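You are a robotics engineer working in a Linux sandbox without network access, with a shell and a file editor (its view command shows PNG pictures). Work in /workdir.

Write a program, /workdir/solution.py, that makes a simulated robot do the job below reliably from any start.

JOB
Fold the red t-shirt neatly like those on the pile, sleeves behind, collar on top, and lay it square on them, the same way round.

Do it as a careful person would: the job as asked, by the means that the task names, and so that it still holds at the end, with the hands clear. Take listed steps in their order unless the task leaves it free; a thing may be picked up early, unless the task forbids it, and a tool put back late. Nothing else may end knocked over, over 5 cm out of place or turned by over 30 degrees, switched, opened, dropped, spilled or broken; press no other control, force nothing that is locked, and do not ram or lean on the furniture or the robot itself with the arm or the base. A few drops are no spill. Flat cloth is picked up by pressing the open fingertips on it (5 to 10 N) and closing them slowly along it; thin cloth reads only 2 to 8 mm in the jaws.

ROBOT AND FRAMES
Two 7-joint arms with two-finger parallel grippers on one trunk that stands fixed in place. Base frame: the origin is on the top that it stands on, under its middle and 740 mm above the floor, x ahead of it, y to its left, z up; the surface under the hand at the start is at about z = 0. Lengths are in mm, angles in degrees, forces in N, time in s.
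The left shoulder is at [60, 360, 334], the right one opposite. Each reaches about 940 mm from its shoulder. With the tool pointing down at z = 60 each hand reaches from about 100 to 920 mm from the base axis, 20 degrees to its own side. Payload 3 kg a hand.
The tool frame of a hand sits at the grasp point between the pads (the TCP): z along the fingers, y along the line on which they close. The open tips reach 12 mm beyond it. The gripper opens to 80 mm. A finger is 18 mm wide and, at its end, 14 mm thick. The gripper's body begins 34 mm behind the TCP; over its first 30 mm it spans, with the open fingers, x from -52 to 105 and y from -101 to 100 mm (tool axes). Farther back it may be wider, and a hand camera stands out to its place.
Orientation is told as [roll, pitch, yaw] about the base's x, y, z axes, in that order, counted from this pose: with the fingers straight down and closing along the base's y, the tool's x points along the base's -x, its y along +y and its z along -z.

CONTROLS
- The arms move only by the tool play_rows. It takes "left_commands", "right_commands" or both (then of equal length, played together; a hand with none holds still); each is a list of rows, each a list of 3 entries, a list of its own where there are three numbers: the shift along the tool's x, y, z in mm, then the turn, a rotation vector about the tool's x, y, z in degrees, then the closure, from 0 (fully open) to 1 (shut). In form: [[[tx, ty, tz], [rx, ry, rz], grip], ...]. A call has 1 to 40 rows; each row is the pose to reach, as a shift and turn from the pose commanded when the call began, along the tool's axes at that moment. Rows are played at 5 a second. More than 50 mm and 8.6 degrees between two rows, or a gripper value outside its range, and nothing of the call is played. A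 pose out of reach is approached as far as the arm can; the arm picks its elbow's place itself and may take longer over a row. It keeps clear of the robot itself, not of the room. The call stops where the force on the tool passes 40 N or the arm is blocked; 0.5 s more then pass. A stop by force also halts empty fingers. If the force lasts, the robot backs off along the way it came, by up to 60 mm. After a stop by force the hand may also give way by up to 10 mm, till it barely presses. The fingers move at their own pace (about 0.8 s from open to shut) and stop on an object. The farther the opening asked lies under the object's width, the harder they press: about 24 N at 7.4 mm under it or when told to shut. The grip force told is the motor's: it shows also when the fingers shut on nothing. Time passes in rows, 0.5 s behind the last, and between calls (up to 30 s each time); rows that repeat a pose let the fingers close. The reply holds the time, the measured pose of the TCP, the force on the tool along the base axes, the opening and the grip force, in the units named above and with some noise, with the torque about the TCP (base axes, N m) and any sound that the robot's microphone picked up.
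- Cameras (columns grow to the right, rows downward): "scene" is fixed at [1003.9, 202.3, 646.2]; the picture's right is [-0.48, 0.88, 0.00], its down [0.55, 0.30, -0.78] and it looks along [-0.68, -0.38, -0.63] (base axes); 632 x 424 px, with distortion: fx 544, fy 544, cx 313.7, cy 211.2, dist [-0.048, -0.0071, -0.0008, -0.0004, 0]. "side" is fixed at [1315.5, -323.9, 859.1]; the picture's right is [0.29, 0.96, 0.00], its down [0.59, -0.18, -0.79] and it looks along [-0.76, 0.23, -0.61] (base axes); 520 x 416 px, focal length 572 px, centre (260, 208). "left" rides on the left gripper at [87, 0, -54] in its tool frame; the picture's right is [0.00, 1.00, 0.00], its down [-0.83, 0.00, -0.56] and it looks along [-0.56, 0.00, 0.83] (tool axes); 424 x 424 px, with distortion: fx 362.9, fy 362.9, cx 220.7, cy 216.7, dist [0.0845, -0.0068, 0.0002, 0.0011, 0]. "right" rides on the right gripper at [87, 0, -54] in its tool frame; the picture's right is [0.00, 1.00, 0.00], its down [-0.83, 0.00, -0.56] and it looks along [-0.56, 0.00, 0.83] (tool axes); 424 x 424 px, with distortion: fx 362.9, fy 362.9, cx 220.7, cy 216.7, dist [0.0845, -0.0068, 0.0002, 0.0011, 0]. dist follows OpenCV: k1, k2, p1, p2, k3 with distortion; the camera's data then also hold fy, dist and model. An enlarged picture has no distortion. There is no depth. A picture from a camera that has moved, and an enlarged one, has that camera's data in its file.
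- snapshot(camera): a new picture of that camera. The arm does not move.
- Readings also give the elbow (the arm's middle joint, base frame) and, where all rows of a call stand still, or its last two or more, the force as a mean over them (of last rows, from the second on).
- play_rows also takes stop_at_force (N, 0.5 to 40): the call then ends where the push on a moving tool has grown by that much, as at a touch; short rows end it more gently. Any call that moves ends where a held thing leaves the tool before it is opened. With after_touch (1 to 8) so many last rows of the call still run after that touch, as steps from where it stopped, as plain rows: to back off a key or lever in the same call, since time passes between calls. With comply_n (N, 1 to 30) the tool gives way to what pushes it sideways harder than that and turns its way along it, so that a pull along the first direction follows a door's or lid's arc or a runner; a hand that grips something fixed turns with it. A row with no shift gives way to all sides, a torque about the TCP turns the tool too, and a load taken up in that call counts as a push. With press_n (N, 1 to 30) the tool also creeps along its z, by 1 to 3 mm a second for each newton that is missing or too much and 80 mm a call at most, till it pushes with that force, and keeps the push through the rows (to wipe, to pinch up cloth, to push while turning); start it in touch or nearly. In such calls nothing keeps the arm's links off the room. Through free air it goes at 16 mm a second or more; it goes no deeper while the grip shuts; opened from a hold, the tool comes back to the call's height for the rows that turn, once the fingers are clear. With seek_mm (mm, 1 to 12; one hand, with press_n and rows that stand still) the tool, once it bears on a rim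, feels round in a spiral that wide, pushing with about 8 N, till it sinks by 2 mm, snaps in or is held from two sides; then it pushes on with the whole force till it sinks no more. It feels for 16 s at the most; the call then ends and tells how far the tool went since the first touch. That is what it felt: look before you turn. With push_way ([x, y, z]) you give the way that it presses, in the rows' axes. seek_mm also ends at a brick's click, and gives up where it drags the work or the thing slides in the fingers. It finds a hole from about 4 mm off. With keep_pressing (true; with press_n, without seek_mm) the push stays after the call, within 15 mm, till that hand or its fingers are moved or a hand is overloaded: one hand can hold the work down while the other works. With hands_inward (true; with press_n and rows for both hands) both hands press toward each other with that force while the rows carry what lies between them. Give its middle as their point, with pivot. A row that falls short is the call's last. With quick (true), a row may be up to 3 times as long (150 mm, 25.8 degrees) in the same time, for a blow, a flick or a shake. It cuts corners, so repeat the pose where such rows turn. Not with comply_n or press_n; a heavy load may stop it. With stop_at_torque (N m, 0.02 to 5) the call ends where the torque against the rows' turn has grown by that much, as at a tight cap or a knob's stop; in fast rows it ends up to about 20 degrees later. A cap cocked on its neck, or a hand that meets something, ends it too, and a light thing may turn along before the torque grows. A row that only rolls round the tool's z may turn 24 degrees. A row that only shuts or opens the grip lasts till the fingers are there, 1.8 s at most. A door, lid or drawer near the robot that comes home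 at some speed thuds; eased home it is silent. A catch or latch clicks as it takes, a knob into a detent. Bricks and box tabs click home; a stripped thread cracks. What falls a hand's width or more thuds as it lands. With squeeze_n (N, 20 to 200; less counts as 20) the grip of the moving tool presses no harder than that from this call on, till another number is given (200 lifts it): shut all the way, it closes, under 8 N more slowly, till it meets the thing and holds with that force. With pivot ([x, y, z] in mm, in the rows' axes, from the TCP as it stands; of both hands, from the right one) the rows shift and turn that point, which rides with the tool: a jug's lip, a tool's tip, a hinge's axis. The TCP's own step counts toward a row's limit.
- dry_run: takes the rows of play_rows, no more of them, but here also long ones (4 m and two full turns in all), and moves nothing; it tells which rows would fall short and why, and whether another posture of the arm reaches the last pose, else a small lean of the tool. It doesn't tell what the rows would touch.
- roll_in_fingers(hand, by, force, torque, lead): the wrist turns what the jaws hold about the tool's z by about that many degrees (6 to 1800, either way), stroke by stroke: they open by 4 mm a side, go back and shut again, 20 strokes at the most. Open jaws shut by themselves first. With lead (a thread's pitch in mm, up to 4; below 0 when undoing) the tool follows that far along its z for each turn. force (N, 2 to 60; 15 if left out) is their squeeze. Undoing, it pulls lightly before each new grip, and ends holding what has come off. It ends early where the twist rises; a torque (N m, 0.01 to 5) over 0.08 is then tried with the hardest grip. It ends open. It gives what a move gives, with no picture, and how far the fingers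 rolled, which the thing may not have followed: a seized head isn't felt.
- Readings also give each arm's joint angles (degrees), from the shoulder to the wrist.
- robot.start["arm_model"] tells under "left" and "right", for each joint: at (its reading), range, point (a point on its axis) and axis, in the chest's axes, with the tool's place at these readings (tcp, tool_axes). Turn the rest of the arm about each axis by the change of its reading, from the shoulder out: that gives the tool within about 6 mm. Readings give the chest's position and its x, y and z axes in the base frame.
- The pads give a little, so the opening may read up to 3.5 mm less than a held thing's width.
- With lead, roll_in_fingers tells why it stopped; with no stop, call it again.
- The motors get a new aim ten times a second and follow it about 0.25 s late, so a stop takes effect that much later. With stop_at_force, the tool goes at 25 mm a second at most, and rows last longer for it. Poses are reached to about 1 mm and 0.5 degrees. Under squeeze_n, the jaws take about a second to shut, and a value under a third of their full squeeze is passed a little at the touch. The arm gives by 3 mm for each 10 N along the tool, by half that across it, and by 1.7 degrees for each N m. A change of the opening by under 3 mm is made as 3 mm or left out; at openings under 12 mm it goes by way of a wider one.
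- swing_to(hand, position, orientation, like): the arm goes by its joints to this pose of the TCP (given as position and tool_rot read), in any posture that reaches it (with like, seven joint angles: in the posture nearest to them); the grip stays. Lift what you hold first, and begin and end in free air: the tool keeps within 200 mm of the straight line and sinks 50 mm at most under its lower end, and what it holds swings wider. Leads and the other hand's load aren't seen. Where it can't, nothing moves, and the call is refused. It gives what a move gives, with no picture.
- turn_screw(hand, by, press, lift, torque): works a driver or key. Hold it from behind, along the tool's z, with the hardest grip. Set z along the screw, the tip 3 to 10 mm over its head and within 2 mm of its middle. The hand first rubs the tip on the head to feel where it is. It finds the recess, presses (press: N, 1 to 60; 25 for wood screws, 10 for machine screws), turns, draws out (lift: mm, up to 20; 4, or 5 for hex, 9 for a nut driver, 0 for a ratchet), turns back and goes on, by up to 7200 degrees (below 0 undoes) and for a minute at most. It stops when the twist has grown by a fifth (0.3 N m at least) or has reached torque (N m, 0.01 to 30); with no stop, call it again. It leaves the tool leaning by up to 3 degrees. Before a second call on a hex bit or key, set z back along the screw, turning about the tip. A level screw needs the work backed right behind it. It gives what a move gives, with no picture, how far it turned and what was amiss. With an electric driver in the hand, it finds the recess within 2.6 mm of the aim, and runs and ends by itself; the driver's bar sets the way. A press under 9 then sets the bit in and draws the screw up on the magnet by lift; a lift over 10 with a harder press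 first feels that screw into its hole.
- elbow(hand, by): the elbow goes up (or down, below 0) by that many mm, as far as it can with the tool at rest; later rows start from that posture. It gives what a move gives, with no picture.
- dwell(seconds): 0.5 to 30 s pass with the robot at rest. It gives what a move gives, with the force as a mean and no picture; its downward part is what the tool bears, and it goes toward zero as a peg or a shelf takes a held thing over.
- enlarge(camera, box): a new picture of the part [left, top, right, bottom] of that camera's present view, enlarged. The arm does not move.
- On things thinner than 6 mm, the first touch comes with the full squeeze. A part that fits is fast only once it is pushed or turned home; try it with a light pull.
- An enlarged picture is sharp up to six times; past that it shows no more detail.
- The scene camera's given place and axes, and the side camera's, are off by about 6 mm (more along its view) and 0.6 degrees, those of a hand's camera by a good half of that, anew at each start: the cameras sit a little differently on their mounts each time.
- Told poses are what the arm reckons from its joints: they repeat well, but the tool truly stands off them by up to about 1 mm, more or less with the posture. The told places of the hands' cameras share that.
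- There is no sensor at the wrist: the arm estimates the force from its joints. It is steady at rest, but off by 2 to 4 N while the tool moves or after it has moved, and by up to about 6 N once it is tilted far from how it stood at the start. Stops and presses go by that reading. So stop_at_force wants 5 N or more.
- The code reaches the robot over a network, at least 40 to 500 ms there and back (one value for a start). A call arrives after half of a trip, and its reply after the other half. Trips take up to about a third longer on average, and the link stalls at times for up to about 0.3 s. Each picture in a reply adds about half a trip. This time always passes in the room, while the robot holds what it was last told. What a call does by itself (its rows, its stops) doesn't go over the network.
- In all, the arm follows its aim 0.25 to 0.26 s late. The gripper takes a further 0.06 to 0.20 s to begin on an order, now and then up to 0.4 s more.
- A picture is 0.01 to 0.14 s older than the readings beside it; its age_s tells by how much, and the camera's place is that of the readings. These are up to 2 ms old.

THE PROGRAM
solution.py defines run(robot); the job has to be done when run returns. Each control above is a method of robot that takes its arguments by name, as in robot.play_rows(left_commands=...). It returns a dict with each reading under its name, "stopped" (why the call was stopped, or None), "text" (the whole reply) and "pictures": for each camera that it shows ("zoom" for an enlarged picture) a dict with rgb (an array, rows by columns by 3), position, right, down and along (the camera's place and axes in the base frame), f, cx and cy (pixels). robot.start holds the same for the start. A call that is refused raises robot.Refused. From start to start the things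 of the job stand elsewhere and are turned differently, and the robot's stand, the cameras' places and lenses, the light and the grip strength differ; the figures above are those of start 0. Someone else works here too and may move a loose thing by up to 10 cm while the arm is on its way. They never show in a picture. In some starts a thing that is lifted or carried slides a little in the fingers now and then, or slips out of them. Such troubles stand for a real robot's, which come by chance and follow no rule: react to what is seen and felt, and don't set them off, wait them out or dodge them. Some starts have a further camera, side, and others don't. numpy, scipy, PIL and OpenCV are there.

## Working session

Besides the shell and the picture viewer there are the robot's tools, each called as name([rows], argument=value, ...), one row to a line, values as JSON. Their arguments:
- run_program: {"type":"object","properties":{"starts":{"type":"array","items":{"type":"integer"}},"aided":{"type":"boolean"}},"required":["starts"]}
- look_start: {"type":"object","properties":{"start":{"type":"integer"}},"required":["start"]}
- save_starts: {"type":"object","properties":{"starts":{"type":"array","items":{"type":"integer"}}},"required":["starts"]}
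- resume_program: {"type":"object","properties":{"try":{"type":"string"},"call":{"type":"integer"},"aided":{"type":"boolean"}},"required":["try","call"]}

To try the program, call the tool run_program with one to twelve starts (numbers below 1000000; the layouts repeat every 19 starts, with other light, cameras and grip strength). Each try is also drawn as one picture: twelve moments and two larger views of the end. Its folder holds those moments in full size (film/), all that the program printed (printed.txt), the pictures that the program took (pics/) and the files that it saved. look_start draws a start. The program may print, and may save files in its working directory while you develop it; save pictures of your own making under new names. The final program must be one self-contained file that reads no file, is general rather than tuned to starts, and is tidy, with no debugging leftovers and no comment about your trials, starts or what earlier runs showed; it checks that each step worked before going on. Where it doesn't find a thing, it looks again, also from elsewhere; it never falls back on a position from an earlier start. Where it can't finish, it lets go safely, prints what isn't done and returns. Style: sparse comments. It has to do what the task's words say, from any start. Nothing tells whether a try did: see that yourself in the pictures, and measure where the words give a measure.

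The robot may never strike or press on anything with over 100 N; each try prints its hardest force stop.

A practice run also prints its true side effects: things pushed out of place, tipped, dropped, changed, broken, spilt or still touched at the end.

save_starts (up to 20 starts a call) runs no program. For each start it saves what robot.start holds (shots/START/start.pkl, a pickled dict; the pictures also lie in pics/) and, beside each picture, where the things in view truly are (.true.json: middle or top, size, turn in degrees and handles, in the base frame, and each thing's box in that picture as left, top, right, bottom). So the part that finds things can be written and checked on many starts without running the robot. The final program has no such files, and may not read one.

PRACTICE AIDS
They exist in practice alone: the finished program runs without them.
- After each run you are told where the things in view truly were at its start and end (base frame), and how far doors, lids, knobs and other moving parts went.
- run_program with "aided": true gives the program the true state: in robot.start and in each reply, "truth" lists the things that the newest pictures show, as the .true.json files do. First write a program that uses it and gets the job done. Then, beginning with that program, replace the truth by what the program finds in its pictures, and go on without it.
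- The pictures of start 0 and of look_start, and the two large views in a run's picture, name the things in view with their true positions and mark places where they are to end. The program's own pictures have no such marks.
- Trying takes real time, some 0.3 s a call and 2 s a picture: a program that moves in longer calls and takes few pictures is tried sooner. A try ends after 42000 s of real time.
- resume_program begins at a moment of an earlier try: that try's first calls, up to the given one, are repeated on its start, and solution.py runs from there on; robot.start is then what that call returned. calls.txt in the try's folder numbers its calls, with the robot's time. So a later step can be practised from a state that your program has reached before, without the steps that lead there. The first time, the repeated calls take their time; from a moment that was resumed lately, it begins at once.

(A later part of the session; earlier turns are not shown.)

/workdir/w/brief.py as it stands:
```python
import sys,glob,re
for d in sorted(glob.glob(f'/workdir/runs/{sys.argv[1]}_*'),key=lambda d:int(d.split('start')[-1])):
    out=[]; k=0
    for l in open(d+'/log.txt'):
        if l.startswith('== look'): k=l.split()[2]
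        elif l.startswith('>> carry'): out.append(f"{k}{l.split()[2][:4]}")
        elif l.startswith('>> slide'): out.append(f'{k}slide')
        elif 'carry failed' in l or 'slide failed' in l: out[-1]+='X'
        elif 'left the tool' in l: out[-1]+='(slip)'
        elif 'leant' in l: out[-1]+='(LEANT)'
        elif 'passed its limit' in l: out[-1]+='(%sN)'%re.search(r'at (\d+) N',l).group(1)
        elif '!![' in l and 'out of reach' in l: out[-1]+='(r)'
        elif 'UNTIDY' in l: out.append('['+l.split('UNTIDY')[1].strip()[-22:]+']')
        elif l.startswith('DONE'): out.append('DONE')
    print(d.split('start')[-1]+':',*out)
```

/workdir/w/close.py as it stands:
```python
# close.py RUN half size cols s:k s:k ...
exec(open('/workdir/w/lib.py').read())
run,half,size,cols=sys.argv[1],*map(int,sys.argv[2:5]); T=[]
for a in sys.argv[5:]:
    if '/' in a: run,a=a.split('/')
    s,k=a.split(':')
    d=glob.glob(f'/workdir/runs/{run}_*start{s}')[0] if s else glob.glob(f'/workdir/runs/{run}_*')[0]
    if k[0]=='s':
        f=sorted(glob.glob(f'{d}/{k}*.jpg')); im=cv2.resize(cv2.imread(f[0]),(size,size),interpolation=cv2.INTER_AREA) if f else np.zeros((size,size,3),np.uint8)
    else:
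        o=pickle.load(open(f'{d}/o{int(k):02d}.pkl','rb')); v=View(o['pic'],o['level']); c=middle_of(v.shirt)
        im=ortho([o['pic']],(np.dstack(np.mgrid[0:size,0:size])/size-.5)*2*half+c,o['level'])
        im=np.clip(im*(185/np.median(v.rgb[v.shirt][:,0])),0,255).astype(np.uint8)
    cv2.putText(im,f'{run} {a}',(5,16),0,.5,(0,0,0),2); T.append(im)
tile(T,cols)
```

run_program(starts=[57,58,62,64,65,66,67,89,74,75,78,86], aided=true)

```text
start 57: the program ran to its end; ended at 538 s after 202 calls; force stops 1, the hardest at 52 N; side effects: none; picture: runs/025_start57/film.png
truly, at the start (base frame, mm): small red t-shirt middle [596.0, -58.0, 22.0], its own corners (two of the hem, then the upper outer ends) [[541.0, -66.0, 3.0], [601.0, -54.0, 2.0], [610.0, -127.0, 1.0], [586.0, 64.0, 2.0]], the middle of its top edge [650.0, -38.0, 2.0], 22% lying open; folded blue t-shirt middle [618.0, -447.0, 31.0], turned 1.0 degrees; yellow lead middle [395.0, -388.0, 11.0]; cable board middle [365.0, -430.0, 4.0], turned -90.0 degrees; green lead middle [395.0, 328.0, 11.0]
truly, at the end (base frame, mm): small red t-shirt middle [614.0, -448.0, 54.0], its own corners (two of the hem, then the upper outer ends) [[574.0, -376.0, 50.0], [630.0, -381.0, 58.0], [692.0, -421.0, 51.0], [527.0, -406.0, 52.0]], the middle of its top edge [613.0, -333.0, 41.0], 29% lying open; red lead middle [395.0, -472.0, 11.0]; blue lead middle [395.0, 412.0, 11.0]; cable board middle [365.0, -430.0, 4.0], turned -90.0 degrees; yellow lead middle [395.0, -388.0, 11.0]; lead board middle [365.0, 370.0, 4.0], turned -90.0 degrees; blue plug middle [272.0, 433.0, 15.0], turned -90.0 degrees; folded blue t-shirt middle [618.0, -447.0, 31.0], turned 1.0 degrees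; green lead middle [395.0, 328.0, 11.0]; blue plug middle [272.0, 391.0, 15.0], turned -90.0 degrees; folded green t-shirt middle [615.0, -449.0, 10.0], turned -1.0 degrees; yellow plug middle [274.0, -367.0, 15.0], turned -90.0 degrees; green plug middle [274.0, 349.0, 15.0], turned -90.0 degrees; green plug middle [274.0, 307.0, 15.0], turned -90.0 degrees

start 58: the program ran to its end; ended at 573 s after 226 calls; force stops 5, the hardest at 71 N; side effects: none; picture: runs/025_start58/film.png
truly, at the start (base frame, mm): small red t-shirt middle [573.0, 31.0, 22.0], its own corners (two of the hem, then the upper outer ends) [[526.0, 1.0, 3.0], [576.0, 37.0, 2.0], [614.0, -26.0, 1.0], [514.0, 139.0, 2.0]], the middle of its top edge [614.0, 72.0, 2.0], 22% lying open; green lead middle [395.0, 428.0, 11.0]; yellow lead middle [395.0, -288.0, 11.0]; folded blue t-shirt middle [618.0, -347.0, 31.0], turned 1.0 degrees; folded green t-shirt middle [615.0, -349.0, 10.0], turned -1.0 degrees; cable board middle [365.0, -330.0, 4.0], turned -90.0 degrees; red lead middle [395.0, -372.0, 11.0]; lead board middle [365.0, 470.0, 4.0], turned -90.0 degrees; blue lead middle [395.0, 512.0, 11.0]; yellow plug middle [274.0, -267.0, 15.0], turned -90.0 degrees; yellow plug middle [274.0, -309.0, 15.0], turned -90.0 degrees; red plug middle [274.0, -351.0, 15.0], turned -90.0 degrees; green plug middle [274.0, 449.0, 15.0], turned -90.0 degrees; red plug middle [274.0, -393.0, 15.0], turned -90.0 degrees
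truly, at the end (base frame, mm): small red t-shirt middle [561.0, 57.0, 14.0], its own corners (two of the hem, then the upper outer ends) [[628.0, 103.0, 9.0], [644.0, 27.0, 10.0], [588.0, 44.0, 5.0], [580.0, 178.0, 11.0]], the middle of its top edge [612.0, 43.0, 32.0], 27% lying open; blue lead middle [395.0, 512.0, 11.0]; green lead middle [395.0, 428.0, 11.0]; lead board middle [365.0, 470.0, 4.0], turned -90.0 degrees; red lead middle [395.0, -372.0, 11.0]; green plug middle [274.0, 449.0, 15.0], turned -90.0 degrees; green plug middle [274.0, 407.0, 15.0], turned -90.0 degrees; red plug middle [274.0, -393.0, 15.0], turned -90.0 degrees; cable board middle [365.0, -330.0, 4.0], turned -90.0 degrees; red plug middle [274.0, -351.0, 15.0], turned -90.0 degrees; yellow lead middle [395.0, -288.0, 11.0]; folded blue t-shirt middle [618.0, -347.0, 31.0], turned 1.0 degrees; folded green t-shirt middle [615.0, -349.0, 10.0], turned -1.0 degrees; yellow plug middle [274.0, -309.0, 15.0], turned -90.0 degrees; yellow plug middle [274.0, -267.0, 15.0], turned -90.0 degrees
Not done: the red shirt does not lie neatly folded on the pile (budget).

start 62: the program ran to its end; ended at 349 s after 145 calls; force stops 0; side effects: none; picture: runs/025_start62/film.png
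truly, at the start (base frame, mm): small red t-shirt middle [584.0, 42.0, 22.0], its own corners (two of the hem, then the upper outer ends) [[534.0, 18.0, 3.0], [588.0, 48.0, 2.0], [617.0, -20.0, 1.0], [538.0, 156.0, 2.0]], the middle of its top edge [629.0, 77.0, 2.0], 22% lying open; folded blue t-shirt middle [568.0, -397.0, 31.0], turned 1.0 degrees; folded green t-shirt middle [565.0, -399.0, 10.0], turned -1.0 degrees; yellow lead middle [345.0, -338.0, 11.0]; green lead middle [345.0, 378.0, 11.0]; red lead middle [345.0, -422.0, 11.0]; cable board middle [315.0, -380.0, 4.0], turned -90.0 degrees; blue lead middle [345.0, 462.0, 11.0]; lead board middle [315.0, 420.0, 4.0], turned -90.0 degrees; yellow plug middle [224.0, -317.0, 15.0], turned -90.0 degrees; yellow plug middle [224.0, -359.0, 15.0], turned -90.0 degrees
truly, at the end (base frame, mm): small red t-shirt middle [570.0, -405.0, 54.0], its own corners (two of the hem, then the upper outer ends) [[540.0, -332.0, 50.0], [621.0, -340.0, 55.0], [624.0, -415.0, 56.0], [593.0, -346.0, 62.0]], the middle of its top edge [581.0, -281.0, 43.0], 27% lying open; blue lead middle [345.0, 462.0, 11.0]; red lead middle [345.0, -422.0, 11.0]; folded blue t-shirt middle [568.0, -397.0, 31.0], turned 1.0 degrees; green lead middle [345.0, 378.0, 11.0]; lead board middle [315.0, 420.0, 4.0], turned -90.0 degrees; folded green t-shirt middle [565.0, -399.0, 10.0], turned -1.0 degrees; cable board middle [315.0, -380.0, 4.0], turned -90.0 degrees; yellow lead middle [345.0, -338.0, 11.0]; blue plug middle [222.0, 483.0, 15.0], turned -90.0 degrees; red plug middle [224.0, -443.0, 15.0], turned -90.0 degrees; blue plug middle [222.0, 441.0, 15.0], turned -90.0 degrees; red plug middle [224.0, -401.0, 15.0], turned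 -90.0 degrees; green plug middle [224.0, 399.0, 15.0], turned -90.0 degrees; yellow plug middle [224.0, -359.0, 15.0], turned -90.0 degrees; green plug middle [224.0, 357.0, 15.0], turned -90.0 degrees

start 64: the program ran to its end; ended at 682 s after 247 calls; force stops 2, the hardest at 49 N; side effects: none; picture: runs/025_start64/film.png
truly, at the start (base frame, mm): small red t-shirt middle [585.0, -89.0, 22.0], its own corners (two of the hem, then the upper outer ends) [[531.0, -103.0, 3.0], [590.0, -85.0, 2.0], [605.0, -157.0, 1.0], [564.0, 32.0, 2.0]], the middle of its top edge [636.0, -64.0, 2.0], 22% lying open; folded blue t-shirt middle [621.0, -550.0, 31.0], turned 3.0 degrees; green lead middle [395.0, 228.0, 11.0]; yellow lead middle [395.0, -488.0, 11.0]; folded green t-shirt middle [617.0, -551.0, 10.0], turned 0.0 degrees; cable board middle [365.0, -530.0, 4.0], turned -90.0 degrees; red lead middle [395.0, -572.0, 11.0]; lead board middle [365.0, 270.0, 4.0], turned -90.0 degrees; blue lead middle [395.0, 312.0, 11.0]; yellow plug middle [274.0, -467.0, 15.0], turned -90.0 degrees; green plug middle [274.0, 207.0, 15.0], turned -90.0 degrees; yellow plug middle [274.0, -509.0, 15.0], turned -90.0 degrees; green plug middle [274.0, 249.0, 15.0], turned -90.0 degrees
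truly, at the end (base frame, mm): small red t-shirt middle [625.0, -553.0, 54.0], its own corners (two of the hem, then the upper outer ends) [[580.0, -479.0, 51.0], [647.0, -475.0, 54.0], [671.0, -564.0, 50.0], [644.0, -517.0, 59.0]], the middle of its top edge [647.0, -440.0, 43.0], 28% lying open; yellow lead middle [395.0, -488.0, 11.0]; red lead middle [395.0, -572.0, 11.0]; cable board middle [365.0, -530.0, 4.0], turned -90.0 degrees; yellow plug middle [274.0, -509.0, 15.0], turned -90.0 degrees; yellow plug middle [274.0, -467.0, 15.0], turned -90.0 degrees; red plug middle [274.0, -551.0, 15.0], turned -90.0 degrees; folded blue t-shirt middle [621.0, -551.0, 31.0], turned 3.0 degrees; red plug middle [274.0, -593.0, 15.0], turned -90.0 degrees; blue lead middle [395.0, 312.0, 11.0]; folded green t-shirt middle [617.0, -551.0, 10.0], turned 0.0 degrees; blue plug middle [272.0, 333.0, 15.0], turned -90.0 degrees; lead board middle [365.0, 270.0, 4.0], turned -90.0 degrees; blue plug middle [272.0, 291.0, 15.0], turned -90.0 degrees; green lead middle [395.0, 228.0, 11.0]; green plug middle [274.0, 249.0, 15.0], turned -90.0 degrees

start 65: the program ran to its end; ended at 402 s after 160 calls; force stops 2, the hardest at 56 N; side effects: none; picture: runs/025_start65/film.png
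truly, at the start (base frame, mm): small red t-shirt middle [547.0, -95.0, 22.0], its own corners (two of the hem, then the upper outer ends) [[494.0, -114.0, 3.0], [551.0, -90.0, 2.0], [573.0, -160.0, 1.0], [514.0, 23.0, 2.0]], the middle of its top edge [596.0, -65.0, 2.0], 22% lying open; folded blue t-shirt middle [619.0, -556.0, 31.0], turned 1.0 degrees; yellow lead middle [395.0, -488.0, 11.0]; folded green t-shirt middle [616.0, -558.0, 10.0], turned -1.0 degrees; red lead middle [395.0, -572.0, 11.0]; cable board middle [365.0, -530.0, 4.0], turned -90.0 degrees; yellow plug middle [274.0, -467.0, 15.0], turned -90.0 degrees; green lead middle [395.0, 228.0, 11.0]; yellow plug middle [274.0, -509.0, 15.0], turned -90.0 degrees; red plug middle [274.0, -551.0, 15.0], turned -90.0 degrees; red plug middle [274.0, -593.0, 15.0], turned -90.0 degrees; lead board middle [365.0, 270.0, 4.0], turned -90.0 degrees; blue lead middle [395.0, 312.0, 11.0]; green plug middle [274.0, 207.0, 15.0], turned -90.0 degrees; green plug middle [274.0, 249.0, 15.0], turned -90.0 degrees; blue plug middle [272.0, 291.0, 15.0], turned -90.0 degrees
truly, at the end (base frame, mm): small red t-shirt middle [618.0, -562.0, 54.0], its own corners (two of the hem, then the upper outer ends) [[588.0, -480.0, 56.0], [660.0, -479.0, 52.0], [655.0, -558.0, 50.0], [540.0, -565.0, 67.0]], the middle of its top edge [628.0, -443.0, 43.0], 28% lying open; yellow lead middle [395.0, -488.0, 11.0]; red lead middle [395.0, -572.0, 11.0]; cable board middle [365.0, -530.0, 4.0], turned -90.0 degrees; yellow plug middle [274.0, -509.0, 15.0], turned -90.0 degrees; yellow plug middle [274.0, -467.0, 15.0], turned -90.0 degrees; red plug middle [274.0, -551.0, 15.0], turned -90.0 degrees; folded blue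 t-shirt middle [619.0, -556.0, 31.0], turned 1.0 degrees; red plug middle [274.0, -593.0, 15.0], turned -90.0 degrees; blue lead middle [395.0, 312.0, 11.0]; folded green t-shirt middle [616.0, -558.0, 10.0], turned -1.0 degrees; blue plug middle [272.0, 333.0, 15.0], turned -90.0 degrees; lead board middle [365.0, 270.0, 4.0], turned -90.0 degrees; blue plug middle [272.0, 291.0, 15.0], turned -90.0 degrees; green lead middle [395.0, 228.0, 11.0]; green plug middle [274.0, 249.0, 15.0], turned -90.0 degrees

start 66: the program ran to its end; ended at 542 s after 200 calls; force stops 3, the hardest at 56 N; side effects: none; picture: runs/025_start66/film.png
truly, at the start (base frame, mm): small red t-shirt middle [582.0, -169.0, 22.0], its own corners (two of the hem, then the upper outer ends) [[533.0, -195.0, 3.0], [586.0, -163.0, 2.0], [618.0, -230.0, 1.0], [533.0, -56.0, 2.0]], the middle of its top edge [626.0, -132.0, 2.0], 22% lying open; green lead middle [395.0, 228.0, 11.0]; yellow lead middle [395.0, -488.0, 11.0]; yellow plug middle [274.0, -467.0, 15.0], turned -90.0 degrees; blue lead middle [395.0, 312.0, 11.0]; lead board middle [365.0, 270.0, 4.0], turned -90.0 degrees; cable board middle [365.0, -530.0, 4.0], turned -90.0 degrees; yellow plug middle [274.0, -509.0, 15.0], turned -90.0 degrees; folded blue t-shirt middle [621.0, -555.0, 31.0], turned 0.0 degrees; red lead middle [395.0, -572.0, 11.0]; green plug middle [274.0, 207.0, 15.0], turned -90.0 degrees
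truly, at the end (base frame, mm): small red t-shirt middle [491.0, -161.0, 6.0], its own corners (two of the hem, then the upper outer ends) [[701.0, -346.0, 10.0], [416.0, -219.0, 8.0], [503.0, 107.0, 17.0], [356.0, -347.0, 4.0]], the middle of its top edge [341.0, -84.0, 2.0], 65% lying open; yellow lead middle [395.0, -488.0, 11.0]; red lead middle [395.0, -572.0, 11.0]; cable board middle [365.0, -530.0, 4.0], turned -90.0 degrees; yellow plug middle [274.0, -509.0, 15.0], turned -90.0 degrees; yellow plug middle [274.0, -467.0, 15.0], turned -90.0 degrees; red plug middle [274.0, -551.0, 15.0], turned -90.0 degrees; folded blue t-shirt middle [621.0, -555.0, 31.0], turned 0.0 degrees; red plug middle [274.0, -593.0, 15.0], turned -90.0 degrees; blue lead middle [395.0, 312.0, 11.0]; folded green t-shirt middle [618.0, -557.0, 10.0], turned -3.0 degrees; blue plug middle [272.0, 333.0, 15.0], turned -90.0 degrees; lead board middle [365.0, 270.0, 4.0], turned -90.0 degrees; blue plug middle [272.0, 291.0, 15.0], turned -90.0 degrees; green lead middle [395.0, 228.0, 11.0]; green plug middle [274.0, 249.0, 15.0], turned -90.0 degrees
Not done: the red shirt does not lie neatly folded on the pile (budget).

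start 67: the program ran to its end; ended at 573 s after 197 calls; force stops 3, the hardest at 56 N; side effects: none; picture: runs/025_start67/film.png
truly, at the start (base frame, mm): small red t-shirt middle [337.0, 8.0, 22.0], its own corners (two of the hem, then the upper outer ends) [[335.0, -47.0, 3.0], [333.0, 15.0, 2.0], [407.0, 11.0, 1.0], [214.0, 20.0, 2.0]], the middle of its top edge [325.0, 65.0, 2.0], 22% lying open; folded blue t-shirt middle [659.0, -278.0, 31.0], turned 47.0 degrees; folded green t-shirt middle [658.0, -282.0, 10.0], turned 44.0 degrees; yellow lead middle [448.0, -384.0, 11.0]; red lead middle [507.0, -443.0, 11.0]; cable board middle [456.0, -435.0, 4.0], turned -45.0 degrees; yellow plug middle [377.0, -484.0, 15.0], turned -45.0 degrees; yellow plug middle [348.0, -454.0, 15.0], turned -45.0 degrees; red plug middle [407.0, -514.0, 15.0], turned -45.0 degrees
truly, at the end (base frame, mm): small red t-shirt middle [320.0, -102.0, 4.0], its own corners (two of the hem, then the upper outer ends) [[52.0, -136.0, 2.0], [195.0, 133.0, 7.0], [493.0, 66.0, 7.0], [315.0, -356.0, 8.0]], the middle of its top edge [491.0, -179.0, 2.0], 95% lying open; red plug middle [402.0, -501.0, 15.0], turned -36.0 degrees; red plug middle [436.0, -526.0, 15.0], turned -37.0 degrees; yellow plug middle [369.0, -476.0, 15.0], turned -37.0 degrees; yellow plug middle [335.0, -451.0, 15.0], turned -36.0 degrees; cable board middle [440.0, -415.0, 4.0], turned -37.0 degrees; red lead middle [491.0, -416.0, 11.0]; yellow lead middle [423.0, -366.0, 11.0]; folded blue t-shirt middle [659.0, -278.0, 31.0], turned 47.0 degrees; folded green t-shirt middle [658.0, -282.0, 10.0], turned 44.0 degrees
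Not done: the red shirt does not lie neatly folded on the pile (budget).

start 89: the program ran to its end; ended at 660 s after 271 calls; force stops 0; side effects: none; picture: runs/025_start89/film.png
truly, at the start (base frame, mm): small red t-shirt middle [550.0, -97.0, 22.0], its own corners (two of the hem, then the upper outer ends) [[494.0, -100.0, 3.0], [556.0, -93.0, 2.0], [556.0, -167.0, 1.0], [553.0, 26.0, 2.0]], the middle of its top edge [605.0, -82.0, 2.0], 22% lying open; folded blue t-shirt middle [568.0, -547.0, 31.0], turned 1.0 degrees; folded green t-shirt middle [565.0, -549.0, 10.0], turned -1.0 degrees; yellow lead middle [345.0, -488.0, 11.0]; cable board middle [315.0, -530.0, 4.0], turned -90.0 degrees; red lead middle [345.0, -572.0, 11.0]
truly, at the end (base frame, mm): small red t-shirt middle [574.0, -555.0, 54.0], its own corners (two of the hem, then the upper outer ends) [[514.0, -480.0, 51.0], [615.0, -468.0, 48.0], [672.0, -553.0, 58.0], [580.0, -509.0, 53.0]], the middle of its top edge [576.0, -441.0, 43.0], 29% lying open; yellow lead middle [345.0, -488.0, 11.0]; folded blue t-shirt middle [568.0, -547.0, 31.0], turned 1.0 degrees; red lead middle [345.0, -572.0, 11.0]; cable board middle [315.0, -530.0, 4.0], turned -90.0 degrees; folded green t-shirt middle [565.0, -549.0, 10.0], turned -1.0 degrees; yellow plug middle [224.0, -509.0, 15.0], turned -90.0 degrees; yellow plug middle [224.0, -467.0, 15.0], turned -90.0 degrees; blue lead middle [345.0, 312.0, 11.0]; red plug middle [224.0, -551.0, 15.0], turned -90.0 degrees; red plug middle [224.0, -593.0, 15.0], turned -90.0 degrees; blue plug middle [222.0, 333.0, 15.0], turned -90.0 degrees; lead board middle [315.0, 270.0, 4.0], turned -90.0 degrees; green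 lead middle [345.0, 228.0, 11.0]; blue plug middle [222.0, 291.0, 15.0], turned -90.0 degrees; green plug middle [224.0, 249.0, 15.0], turned -90.0 degrees

start 74: the program ran to its end; ended at 387 s after 166 calls; force stops 0; side effects: none; picture: runs/025_start74/film.png
truly, at the start (base frame, mm): small red t-shirt middle [539.0, -142.0, 22.0], its own corners (two of the hem, then the upper outer ends) [[485.0, -155.0, 3.0], [544.0, -137.0, 2.0], [560.0, -208.0, 1.0], [517.0, -20.0, 2.0]], the middle of its top edge [590.0, -115.0, 2.0], 22% lying open; folded blue t-shirt middle [568.0, -497.0, 31.0], turned 1.0 degrees; folded green t-shirt middle [565.0, -499.0, 10.0], turned -1.0 degrees; yellow lead middle [345.0, -438.0, 11.0]; red lead middle [345.0, -522.0, 11.0]; cable board middle [315.0, -480.0, 4.0], turned -90.0 degrees; green lead middle [345.0, 278.0, 11.0]; yellow plug middle [224.0, -417.0, 15.0], turned -90.0 degrees; yellow plug middle [224.0, -459.0, 15.0], turned -90.0 degrees; lead board middle [315.0, 320.0, 4.0], turned -90.0 degrees; red plug middle [224.0, -501.0, 15.0], turned -90.0 degrees; blue lead middle [345.0, 362.0, 11.0]; red plug middle [224.0, -543.0, 15.0], turned -90.0 degrees; green plug middle [224.0, 257.0, 15.0], turned -90.0 degrees
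truly, at the end (base frame, mm): small red t-shirt middle [580.0, -511.0, 54.0], its own corners (two of the hem, then the upper outer ends) [[542.0, -430.0, 50.0], [635.0, -436.0, 53.0], [650.0, -506.0, 57.0], [535.0, -502.0, 50.0]], the middle of its top edge [596.0, -396.0, 43.0], 28% lying open; red lead middle [345.0, -522.0, 11.0]; folded blue t-shirt middle [568.0, -497.0, 31.0], turned 1.0 degrees; yellow lead middle [345.0, -438.0, 11.0]; cable board middle [315.0, -480.0, 4.0], turned -90.0 degrees; folded green t-shirt middle [565.0, -499.0, 10.0], turned -1.0 degrees; blue lead middle [345.0, 362.0, 11.0]; red plug middle [224.0, -501.0, 15.0], turned -90.0 degrees; yellow plug middle [224.0, -459.0, 15.0], turned -90.0 degrees; red plug middle [224.0, -543.0, 15.0], turned -90.0 degrees; yellow plug middle [224.0, -417.0, 15.0], turned -90.0 degrees; lead board middle [315.0, 320.0, 4.0], turned -90.0 degrees; blue plug middle [222.0, 383.0, 15.0], turned -90.0 degrees; green lead middle [345.0, 278.0, 11.0]; blue plug middle [222.0, 341.0, 15.0], turned -90.0 degrees; green plug middle [224.0, 299.0, 15.0], turned -90.0 degrees

start 75: the program ran to its end; ended at 568 s after 188 calls; force stops 2, the hardest at 52 N; side effects: none; picture: runs/025_start75/film.png
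truly, at the start (base frame, mm): small red t-shirt middle [356.0, -17.0, 22.0], its own corners (two of the hem, then the upper outer ends) [[357.0, -73.0, 3.0], [352.0, -11.0, 2.0], [426.0, -12.0, 1.0], [233.0, -11.0, 2.0]], the middle of its top edge [342.0, 39.0, 2.0], 22% lying open; folded blue t-shirt middle [647.0, -268.0, 31.0], turned 46.0 degrees; yellow lead middle [448.0, -384.0, 11.0]; folded green t-shirt middle [646.0, -271.0, 10.0], turned 44.0 degrees; red lead middle [507.0, -443.0, 11.0]; cable board middle [456.0, -435.0, 4.0], turned -45.0 degrees
truly, at the end (base frame, mm): small red t-shirt middle [341.0, -48.0, 7.0], its own corners (two of the hem, then the upper outer ends) [[576.0, -60.0, 16.0], [396.0, -284.0, 24.0], [158.0, -129.0, 9.0], [339.0, 147.0, 12.0]], the middle of its top edge [188.0, 79.0, 2.0], 82% lying open; red plug middle [407.0, -514.0, 15.0], turned -45.0 degrees; red plug middle [437.0, -543.0, 15.0], turned -45.0 degrees; yellow plug middle [377.0, -484.0, 15.0], turned -45.0 degrees; yellow plug middle [348.0, -454.0, 15.0], turned -45.0 degrees; cable board middle [456.0, -435.0, 4.0], turned -45.0 degrees; red lead middle [507.0, -443.0, 11.0]; yellow lead middle [448.0, -384.0, 11.0]; folded blue t-shirt middle [653.0, -268.0, 31.0], turned 51.0 degrees; folded green t-shirt middle [646.0, -272.0, 10.0], turned 44.0 degrees
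Not done: the red shirt does not lie neatly folded on the pile (budget).

start 78: the program ran to its end; ended at 558 s after 192 calls; force stops 3, the hardest at 56 N; side effects: none; picture: runs/025_start78/film.png
truly, at the start (base frame, mm): small red t-shirt middle [326.0, 18.0, 22.0], its own corners (two of the hem, then the upper outer ends) [[320.0, -37.0, 3.0], [323.0, 25.0, 2.0], [396.0, 15.0, 1.0], [204.0, 39.0, 2.0]], the middle of its top edge [319.0, 76.0, 2.0], 22% lying open; folded blue t-shirt middle [647.0, -268.0, 31.0], turned 46.0 degrees; folded green t-shirt middle [646.0, -271.0, 10.0], turned 44.0 degrees; yellow lead middle [448.0, -384.0, 11.0]; red lead middle [507.0, -443.0, 11.0]
truly, at the end (base frame, mm): small red t-shirt middle [311.0, -97.0, 5.0], its own corners (two of the hem, then the upper outer ends) [[169.0, 147.0, 8.0], [46.0, -150.0, 7.0], [291.0, -325.0, 8.0], [492.0, 74.0, 4.0]], the middle of its top edge [448.0, -169.0, 2.0], 92% lying open; red plug middle [407.0, -514.0, 15.0], turned -45.0 degrees; red plug middle [437.0, -543.0, 15.0], turned -45.0 degrees; yellow plug middle [377.0, -484.0, 15.0], turned -45.0 degrees; yellow plug middle [348.0, -454.0, 15.0], turned -45.0 degrees; cable board middle [456.0, -435.0, 4.0], turned -45.0 degrees; red lead middle [507.0, -443.0, 11.0]; yellow lead middle [448.0, -384.0, 11.0]; folded blue t-shirt middle [647.0, -268.0, 31.0], turned 46.0 degrees; folded green t-shirt middle [646.0, -271.0, 10.0], turned 44.0 degrees
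Not done: the red shirt does not lie neatly folded on the pile (budget).

start 86: the program ran to its end; ended at 550 s after 177 calls; force stops 3, the hardest at 61 N; side effects: none; picture: runs/025_start86/film.png
truly, at the start (base frame, mm): small red t-shirt middle [337.0, 8.0, 22.0], its own corners (two of the hem, then the upper outer ends) [[335.0, -47.0, 3.0], [333.0, 15.0, 2.0], [407.0, 10.0, 1.0], [214.0, 20.0, 2.0]], the middle of its top edge [325.0, 65.0, 2.0], 22% lying open; folded blue t-shirt middle [659.0, -278.0, 31.0], turned 47.0 degrees; folded green t-shirt middle [658.0, -282.0, 10.0], turned 44.0 degrees; yellow lead middle [448.0, -384.0, 11.0]; red lead middle [507.0, -443.0, 11.0]
truly, at the end (base frame, mm): small red t-shirt middle [328.0, -11.0, 3.0], its own corners (two of the hem, then the upper outer ends) [[586.0, -81.0, 15.0], [351.0, -283.0, 12.0], [213.0, -12.0, 1.0], [406.0, 192.0, -49.0]], the middle of its top edge [197.0, 129.0, 2.0], 88% lying open; red plug middle [407.0, -514.0, 15.0], turned -45.0 degrees; red plug middle [436.0, -544.0, 15.0], turned -45.0 degrees; yellow plug middle [377.0, -484.0, 15.0], turned -45.0 degrees; yellow plug middle [347.0, -454.0, 15.0], turned -45.0 degrees; cable board middle [456.0, -435.0, 4.0], turned -45.0 degrees; red lead middle [507.0, -443.0, 11.0]; yellow lead middle [448.0, -384.0, 11.0]; folded blue t-shirt middle [659.0, -278.0, 31.0], turned 47.0 degrees; folded green t-shirt middle [658.0, -282.0, 10.0], turned 44.0 degrees
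Not done: the red shirt does not lie neatly folded on the pile (budget).
```

```bash
cd /workdir; python3 w/brief.py 025; head -1 runs/025_start57/log.txt; for d in runs/025_*; do echo "-- ${d#*start}"; grep -E 'halfgrip|   strip|measured' $d/log.txt | cut -c1-120; done
```

```text
57: 5hang 6hang 7shou 8shou 10shou 12corn(52N) 13shou 15shou 17hem 19fold 21fold 23halv 25slide 27stac DONE
58: 5hang 6hang 7ends 8corn(51N) 9corn 10hem(71N) 12fold 13fold 14halv(r)(r)(r) [lded shirt is not neat] 16hang 17shou 18corn 19shou(53N) 20hem 21fold 22fold(50N)(51N) 23halv(r)X 24halv(r)X 25halv [lded shirt is not neat]
62: 5hang 6hang 7ends 9hem 11fold 12fold 13halv 15slide 17stac DONE
64: 5hang 6hang 7shou(49N) 9hem 11shou 13hem(48N) 15fold 16fold 17halv [lded shirt is not neat] 19hang 20hang 21shou 23corn 24shou 26fold 27fold 28halv(r) 30slide 32stac DONE
65: 5hang 6hang 7ends(56N) 9shou 11shou 13hem(48N) 15fold 16fold 17halv 19slide 21stac DONE
66: 5hang 6hang 7ends(48N) 8shou(56N) 9shou 10shou 11corn 12hem(r)(r)(r) 14fold 15fold 16halv [lded shirt is not neat] 18hang 19hang 20ends(55N)
67: 5hang 6hang 7ends 8shou 10hem(54N) 12fold(56N) 13fold(49N) 14halv [lded shirt is not neat] 16hang 17hang 18ends(r) 19corn(r)(r) 20shou 22shou
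74: 5hang 6hang 7shou 9corn 10shou 12hem 14fold 15fold 16halv 18slide 20stac DONE
75: 5hang 6hang 7hang 8ends(52N) 10corn 11corn(r)(r)(r) 12shou(r) 13corn(r)(r)(r)(r)(r)(r)X 14corn(r)(r) 15shou 17shou 19corn 20hem(47N)
78: 5hang 6hang 7hang(r)(r)(r)(r)(r)(r)X 8hang 9ends 10corn(r) 11hem 13fold(52N) 14fold(56N) 15halv [lded shirt is not neat] 17hang 18hang 19hang 20ends(50N) 21shou
86: 5hang 6hang 7shou(r)(r)(r)(r)X 8corn 9shou(55N)(r)(r)(r)(r)(r)X 11shou(61N) 13left(54N) 15shou 16corn 17shou 18left(r)X
89: 5hang 6hang 7ends 9corn 10shou 11hem 12fold 13fold 15slide 16halv 18slide [lded shirt is not neat] 20hang 21hang 22ends 23shou 25fold 27fold 28halv 30slide 32stac DONE
cwd /workdir/runs/025_start57
-- 57
 #79 pinch n6 R2598 t213.8 l[275, 32] z17.6 w13.2 F3 r[259, -183] z16.7 w12.2 F10 !!['stopped in row 2 (right hand): the
   strip [457, -32] -7 [199, 432] 0.913 [[-88, 91], [-95, 89], [-99, 90], [-98, 96], [-99, 97]]
   halfgrip [0, 0] [3.0, 4.1]
   measured [310, -15] 174 [199, 236] 0.891 bulge 7 True 2744.0 [[-96, 93], [-96, 91], [-96, 89], [-100, 97]]
   measured [610, -171] 90 [198, 236] 0.885 bulge 8 True 2576.0 [[-93, 91], [-95, 89], [-94, 90], [-98, 98]]
   measured [623, -442] 90 [190, 234] 0.89 bulge 6 True 2424.0 [[-90, 84], [-89, 83], [-93, 87], [-94, 92]]
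   measured [618, -439] 89 [203, 231] 0.895 bulge 6 True 2716.0 [[-94, 88], [-97, 91], [-100, 94], [-99, 99]]
-- 58
 #50 press n3 R1400 t125.8 r[461, -92] z17.9 w29.5 F4 !!['stopped in row 3 (left hand): the force on the tool passed its
 #71 press n5 R2226 t185.8 l[191, 98] z15.6 w30.0 F10 r[295, -163] z16.4 w29.9 F4 !!['stopped in row 5 (left hand): the 
   strip [451, 17] 3 [188, 434] 0.899 [[-88, 77], [-93, 87], [-90, 89], [-92, 84], [-92, 78]]
   halfgrip [-4, 4] [3.5, 3.1]
   measured [316, 22] -179 [209, 221] 0.851 bulge 14 True 2660.0 [[-103, 91], [-101, 95], [-98, 88], [-87, 81]]
 #151 press n3 R4677 t389.7 l[329, 204] z17.1 w29.2 F2 !!['stopped in row 1 (left hand): the force on the tool passed it
 #181 press n5 R5716 t483.3 l[625, -75] z15.1 w27.0 F3 r[326, -180] z16.6 w27.1 F1 !!['stopped in row 5 (right hand): th
 #187 pinch n6 R5878 t493.6 r[324, -165] z16.3 w3.0 F1 !!['stopped in row 4 (right hand): the force on the tool passed i
   strip [427, 38] -173 [202, 441] 0.923 [[-91, 96], [-96, 97], [-99, 95], [-96, 96], [-94, 100]]
   halfgrip [-4, 4] [30.4, 30.3]
   measured [426, 38] 7 [199, 437] 0.924 bulge 4 False 0.0 [[-96, 92], [-91, 96], [-96, 96], [-95, 94]]
   strip [426, 38] -173 [199, 437] 0.924 [[-91, 95], [-95, 95], [-99, 93], [-95, 95], [-92, 98]]
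   halfgrip [-4, 4] [39.1, 37.6]
   measured [427, 38] 7 [199, 436] 0.926 bulge 4 False 0.0 [[-95, 92], [-93, 95], [-96, 96], [-96, 93]]
   strip [427, 38] -173 [199, 436] 0.926 [[-90, 95], [-95, 96], [-99, 94], [-95, 96], [-92, 98]]
   halfgrip [-4, 4] [4.2, 5.7]
   measured [559, 64] 9 [219, 205] 0.838 bulge 19 True 2808.0 [[-92, 107], [-87, 106], [-106, 105], [-84, 109]]
    strip = self.fold_sides(*Spreader(self.eyes, self.hands).spread_out())
-- 62
   strip [383, 15] -55 [180, 441] 0.935 [[-83, 85], [-87, 86], [-89, 87], [-87, 89], [-86, 88]]
   halfgrip [-4, 4] [4.3, 2.9]
   measured [302, 130] 126 [194, 218] 0.887 bulge 5 True 3308.0 [[-97, 95], [-93, 94], [-90, 90], [-88, 84]]
   measured [556, -127] 92 [189, 232] 0.894 bulge 5 True 3056.0 [[-94, 93], [-89, 91], [-87, 87], [-85, 79]]
   measured [566, -395] 89 [179, 231] 0.922 bulge 3 True 2256.0 [[-88, 86], [-85, 89], [-85, 87], [-85, 80]]
   measured [567, -394] 89 [185, 231] 0.927 bulge 3 True 2536.0 [[-91, 87], [-88, 90], [-89, 91], [-88, 86]]
-- 64
 #39 press n5 R1115 t105.8 l[561, -139] z20.2 w29.3 F2 r[300, -146] z15.5 w30.2 F5 !!['stopped in row 5 (right hand): th
 #78 pinch n6 R2373 t213.7 l[328, 111] z15.7 w6.1 F7 r[257, -159] z16.7 w5.3 F8 !!['stopped in row 3 (left hand): the fo
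   strip [436, -41] -8 [191, 436] 0.912 [[-92, 89], [-94, 95], [-91, 87], [-88, 85], [-87, 86]]
   halfgrip [-4, 4] [4.2, 3.2]
   measured [296, -22] 171 [201, 224] 0.828 bulge 10 True 2832.0 [[-85, 100], [-94, 99], [-90, 95], [-77, 82]]
   strip [462, -49] -10 [188, 431] 0.917 [[-89, 92], [-94, 86], [-91, 87], [-87, 93], [-85, 93]]
   halfgrip [-4, 4] [3.2, 4.2]
   measured [320, -24] 170 [191, 235] 0.899 bulge 2 True 2876.0 [[-93, 93], [-92, 95], [-92, 93], [-86, 88]]
   measured [606, -279] 94 [190, 230] 0.903 bulge 2 True 2836.0 [[-95, 90], [-93, 94], [-91, 93], [-86, 85]]
   measured [624, -545] 88 [186, 229] 0.917 bulge 2 True 2604.0 [[-87, 85], [-89, 91], [-91, 91], [-89, 86]]
   measured [622, -544] 88 [189, 228] 0.92 bulge 3 True 2664.0 [[-87, 89], [-89, 93], [-93, 93], [-87, 89]]
-- 65
 #40 pinch n6 R1144 t101.3 l[528, 143] z15.2 w13.1 F0 r[334, -230] z16.6 w13.1 F2 !!['stopped in row 2 (right hand): the
 #86 press n3 R2714 t217.8 r[254, -135] z17.1 w27.8 F0 !!['stopped in row 3 (right hand): the force on the tool passed i
   strip [439, -40] -9 [183, 436] 0.928 [[-89, 88], [-91, 90], [-85, 88], [-82, 89], [-80, 89]]
   halfgrip [0, 0] [3.2, 2.5]
   measured [296, -20] 174 [184, 232] 0.909 bulge 3 True 2876.0 [[-92, 92], [-91, 90], [-87, 88], [-79, 82]]
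   measured [615, -280] 91 [185, 233] 0.914 bulge 2 True 2716.0 [[-91, 92], [-91, 91], [-87, 90], [-83, 83]]
   measured [621, -553] 88 [185, 233] 0.906 bulge 5 True 2464.0 [[-83, 89], [-90, 90], [-88, 90], [-82, 88]]
   measured [619, -550] 88 [189, 230] 0.91 bulge 5 True 2744.0 [[-83, 91], [-94, 92], [-88, 93], [-82, 92]]
-- 66
 #41 press n3 R1160 t106.1 r[318, -128] z16.0 w30.0 F2 !!['stopped in row 1 (right hand): the force on the tool passed i
 #59 press n3 R1867 t148.6 r[378, -210] z14.8 w29.7 F4 !!['stopped in row 3 (right hand): the force on the tool passed i
   strip [445, -54] -5 [204, 440] 0.888 [[-96, 80], [-101, 90], [-99, 91], [-97, 94], [-95, 100]]
   halfgrip [-4, 4] [3.3, 2.1]
   measured [309, -43] -179 [213, 228] 0.856 bulge 5 False 2512.0 [[-106, 100], [-100, 100], [-99, 103], [-69, 105]]
 #192 pinch n6 R5887 t517.1 l[627, 12] z16.3 w13.8 F2 r[364, -361] z15.8 w13.5 F5 !!['stopped in row 2 (right hand): the
    strip = self.fold_sides(*Spreader(self.eyes, self.hands).spread_out())
-- 67
 #65 press n5 R2215 t183.9 l[346, 186] z16.3 w30.0 F1 r[114, 24] z15.8 w29.6 F1 !!['stopped in row 5 (right hand): the f
 #79 press n5 R2551 t222.4 l[118, -99] z16.8 w28.0 F2 r[319, -344] z18.1 w27.6 F0 !!['stopped in row 5 (right hand): the
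 #91 press n3 R2879 t254.6 l[295, 120] z14.8 w28.4 F5 !!['stopped in row 3 (left hand): the force on the tool passed its
   strip [346, -100] -41 [175, 430] 0.914 [[-71, 77], [-85, 84], [-85, 85], [-82, 83], [-79, 85]]
   halfgrip [0, 0] [3.2, 3.6]
   measured [233, -5] 141 [187, 231] 0.864 bulge 11 True 2984.0 [[-93, 92], [-85, 91], [-79, 89], [-81, 83]]
    strip = self.fold_sides(*Spreader(self.eyes, self.hands).spread_out())
-- 74
   strip [393, -29] -16 [184, 438] 0.919 [[-88, 87], [-91, 90], [-89, 87], [-86, 83], [-84, 81]]
   halfgrip [-4, 4] [4.2, 2.8]
   measured [255, 12] 165 [187, 234] 0.88 bulge 2 True 3164.0 [[-92, 94], [-93, 91], [-89, 89], [-60, 87]]
   measured [561, -226] 91 [187, 231] 0.896 bulge 2 True 3064.0 [[-90, 92], [-92, 92], [-89, 89], [-65, 88]]
   measured [573, -498] 87 [186, 229] 0.916 bulge 2 True 2624.0 [[-85, 92], [-91, 92], [-92, 90], [-77, 91]]
   measured [576, -499] 87 [195, 228] 0.897 bulge 3 True 2792.0 [[-89, 91], [-95, 92], [-96, 95], [-81, 93]]
-- 75
 #51 press n5 R1564 t120.9 l[232, 106] z15.5 w30.0 F2 r[357, -283] z18.2 w29.1 F2 !!['stopped in row 5 (left hand): the 
 #179 press n3 R5610 t533.0 r[368, -265] z15.3 w29.7 F6 !!['stopped in row 3 (right hand): the force on the tool passed 
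    strip = self.fold_sides(*Spreader(self.eyes, self.hands).spread_out())
-- 78
 #103 press n5 R3338 t297.1 l[103, -41] z17.5 w28.3 F-0 r[287, -298] z16.6 w18.4 F4 !!['stopped in row 5 (left hand): th
 #114 press n5 R3622 t327.3 l[301, 157] z15.6 w27.1 F3 r[547, -28] z18.1 w26.5 F2 !!['stopped in row 5 (left hand): the 
   strip [350, -61] -46 [205, 431] 0.909 [[-92, 82], [-94, 96], [-96, 98], [-96, 99], [-101, 101]]
   halfgrip [-4, 4] [3.5, 2.3]
   measured [243, 48] 132 [213, 237] 0.846 bulge 15 True 2728.0 [[-91, 106], [-101, 103], [-91, 94], [-87, 105]]
 #170 pinch n6 R5588 t487.0 l[234, 146] z16.8 w6.2 F2 r[363, -290] z16.0 w7.8 F8 !!['stopped in row 3 (right hand): the 
    strip = self.fold_sides(*Spreader(self.eyes, self.hands).spread_out())
-- 86
 #44 carry n4 R1535 t120.5 l[69, 47] z386.1 w2.5 F1 r[331, 82] z384.4 w3.6 F1 !!['stopped in row 4 (left hand): the arm 
 #54 travel n22 R1824 t140.1 l[377, -294] z112.3 w30.6 F1 r[530, -361] z195.4 w66.6 F-0 !!['stopped in row 8 (left hand)
 #76 press n5 R2375 t213.0 l[218, -11] z15.1 w29.9 F3 r[339, -255] z17.7 w29.5 F3 !!['stopped in row 5 (left hand): the 
 #93 travel n22 R2917 t247.0 l[377, -295] z114.1 w30.2 F1 r[538, -346] z188.6 w65.2 F2 !!['stopped in row 8 (left hand):
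 #105 pinch n6 R3064 t278.9 l[560, -94] z14.9 w8.6 F1 r[361, -284] z16.8 w7.6 F3 !!['stopped in row 3 (right hand): the 
 #119 press n3 R3530 t333.2 l[215, 98] z17.0 w29.9 F3 !!['stopped in row 3 (left hand): the force on the tool passed its
    strip = self.fold_sides(*Spreader(self.eyes, self.hands).spread_out())
-- 89
   strip [439, -30] -180 [205, 440] 0.915 [[-101, 101], [-100, 94], [-100, 92], [-98, 90], [-96, 92]]
   measured [419, -31] 180 [205, 431] 0.914 bulge 5 True 0.0 [[-102, 102], [-101, 95], [-100, 92], [-94, 90]]
   strip [419, -31] 180 [205, 431] 0.914 [[-100, 102], [-101, 95], [-100, 92], [-98, 90], [-94, 90]]
   halfgrip [0, 0] [2.5, 2.2]
   measured [567, -33] 3 [209, 237] 0.898 bulge 2 True 2840.0 [[-101, 103], [-101, 103], [-102, 103], [-70, 94]]
   measured [557, -274] 89 [212, 237] 0.892 bulge 4 True 2548.0 [[-101, 99], [-102, 102], [-103, 105], [-76, 94]]
   strip [419, -96] -26 [190, 436] 0.924 [[-72, 89], [-91, 95], [-94, 93], [-92, 93], [-88, 94]]
   halfgrip [0, 0] [4.1, 2.3]
   measured [280, -35] 157 [194, 235] 0.879 bulge 8 True 3048.0 [[-97, 96], [-92, 94], [-87, 91], [-85, 85]]
   measured [562, -274] 92 [196, 238] 0.89 bulge 7 True 3052.0 [[-98, 96], [-94, 95], [-90, 90], [-90, 88]]
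   measured [569, -547] 91 [199, 240] 0.881 bulge 9 True 2544.0 [[-95, 87], [-96, 88], [-97, 91], [-94, 90]]
   measured [573, -548] 90 [204, 238] 0.889 bulge 6 True 2920.0 [[-96, 87], [-99, 89], [-101, 95], [-98, 98]]
```

```bash
cd /workdir; python3 w/close.py 025 160 300 6 58:15 58:26 64:18 66:17 67:15 78:16 58:s15 58:s26 64:s18 66:s17 67:s15 78:s16 89:17 74:17 89:29 57:24 62:14 65:18 89:s17 74:s17 89:s29 57:s24 62:s14 65:s18
```

```text
(no output)
```

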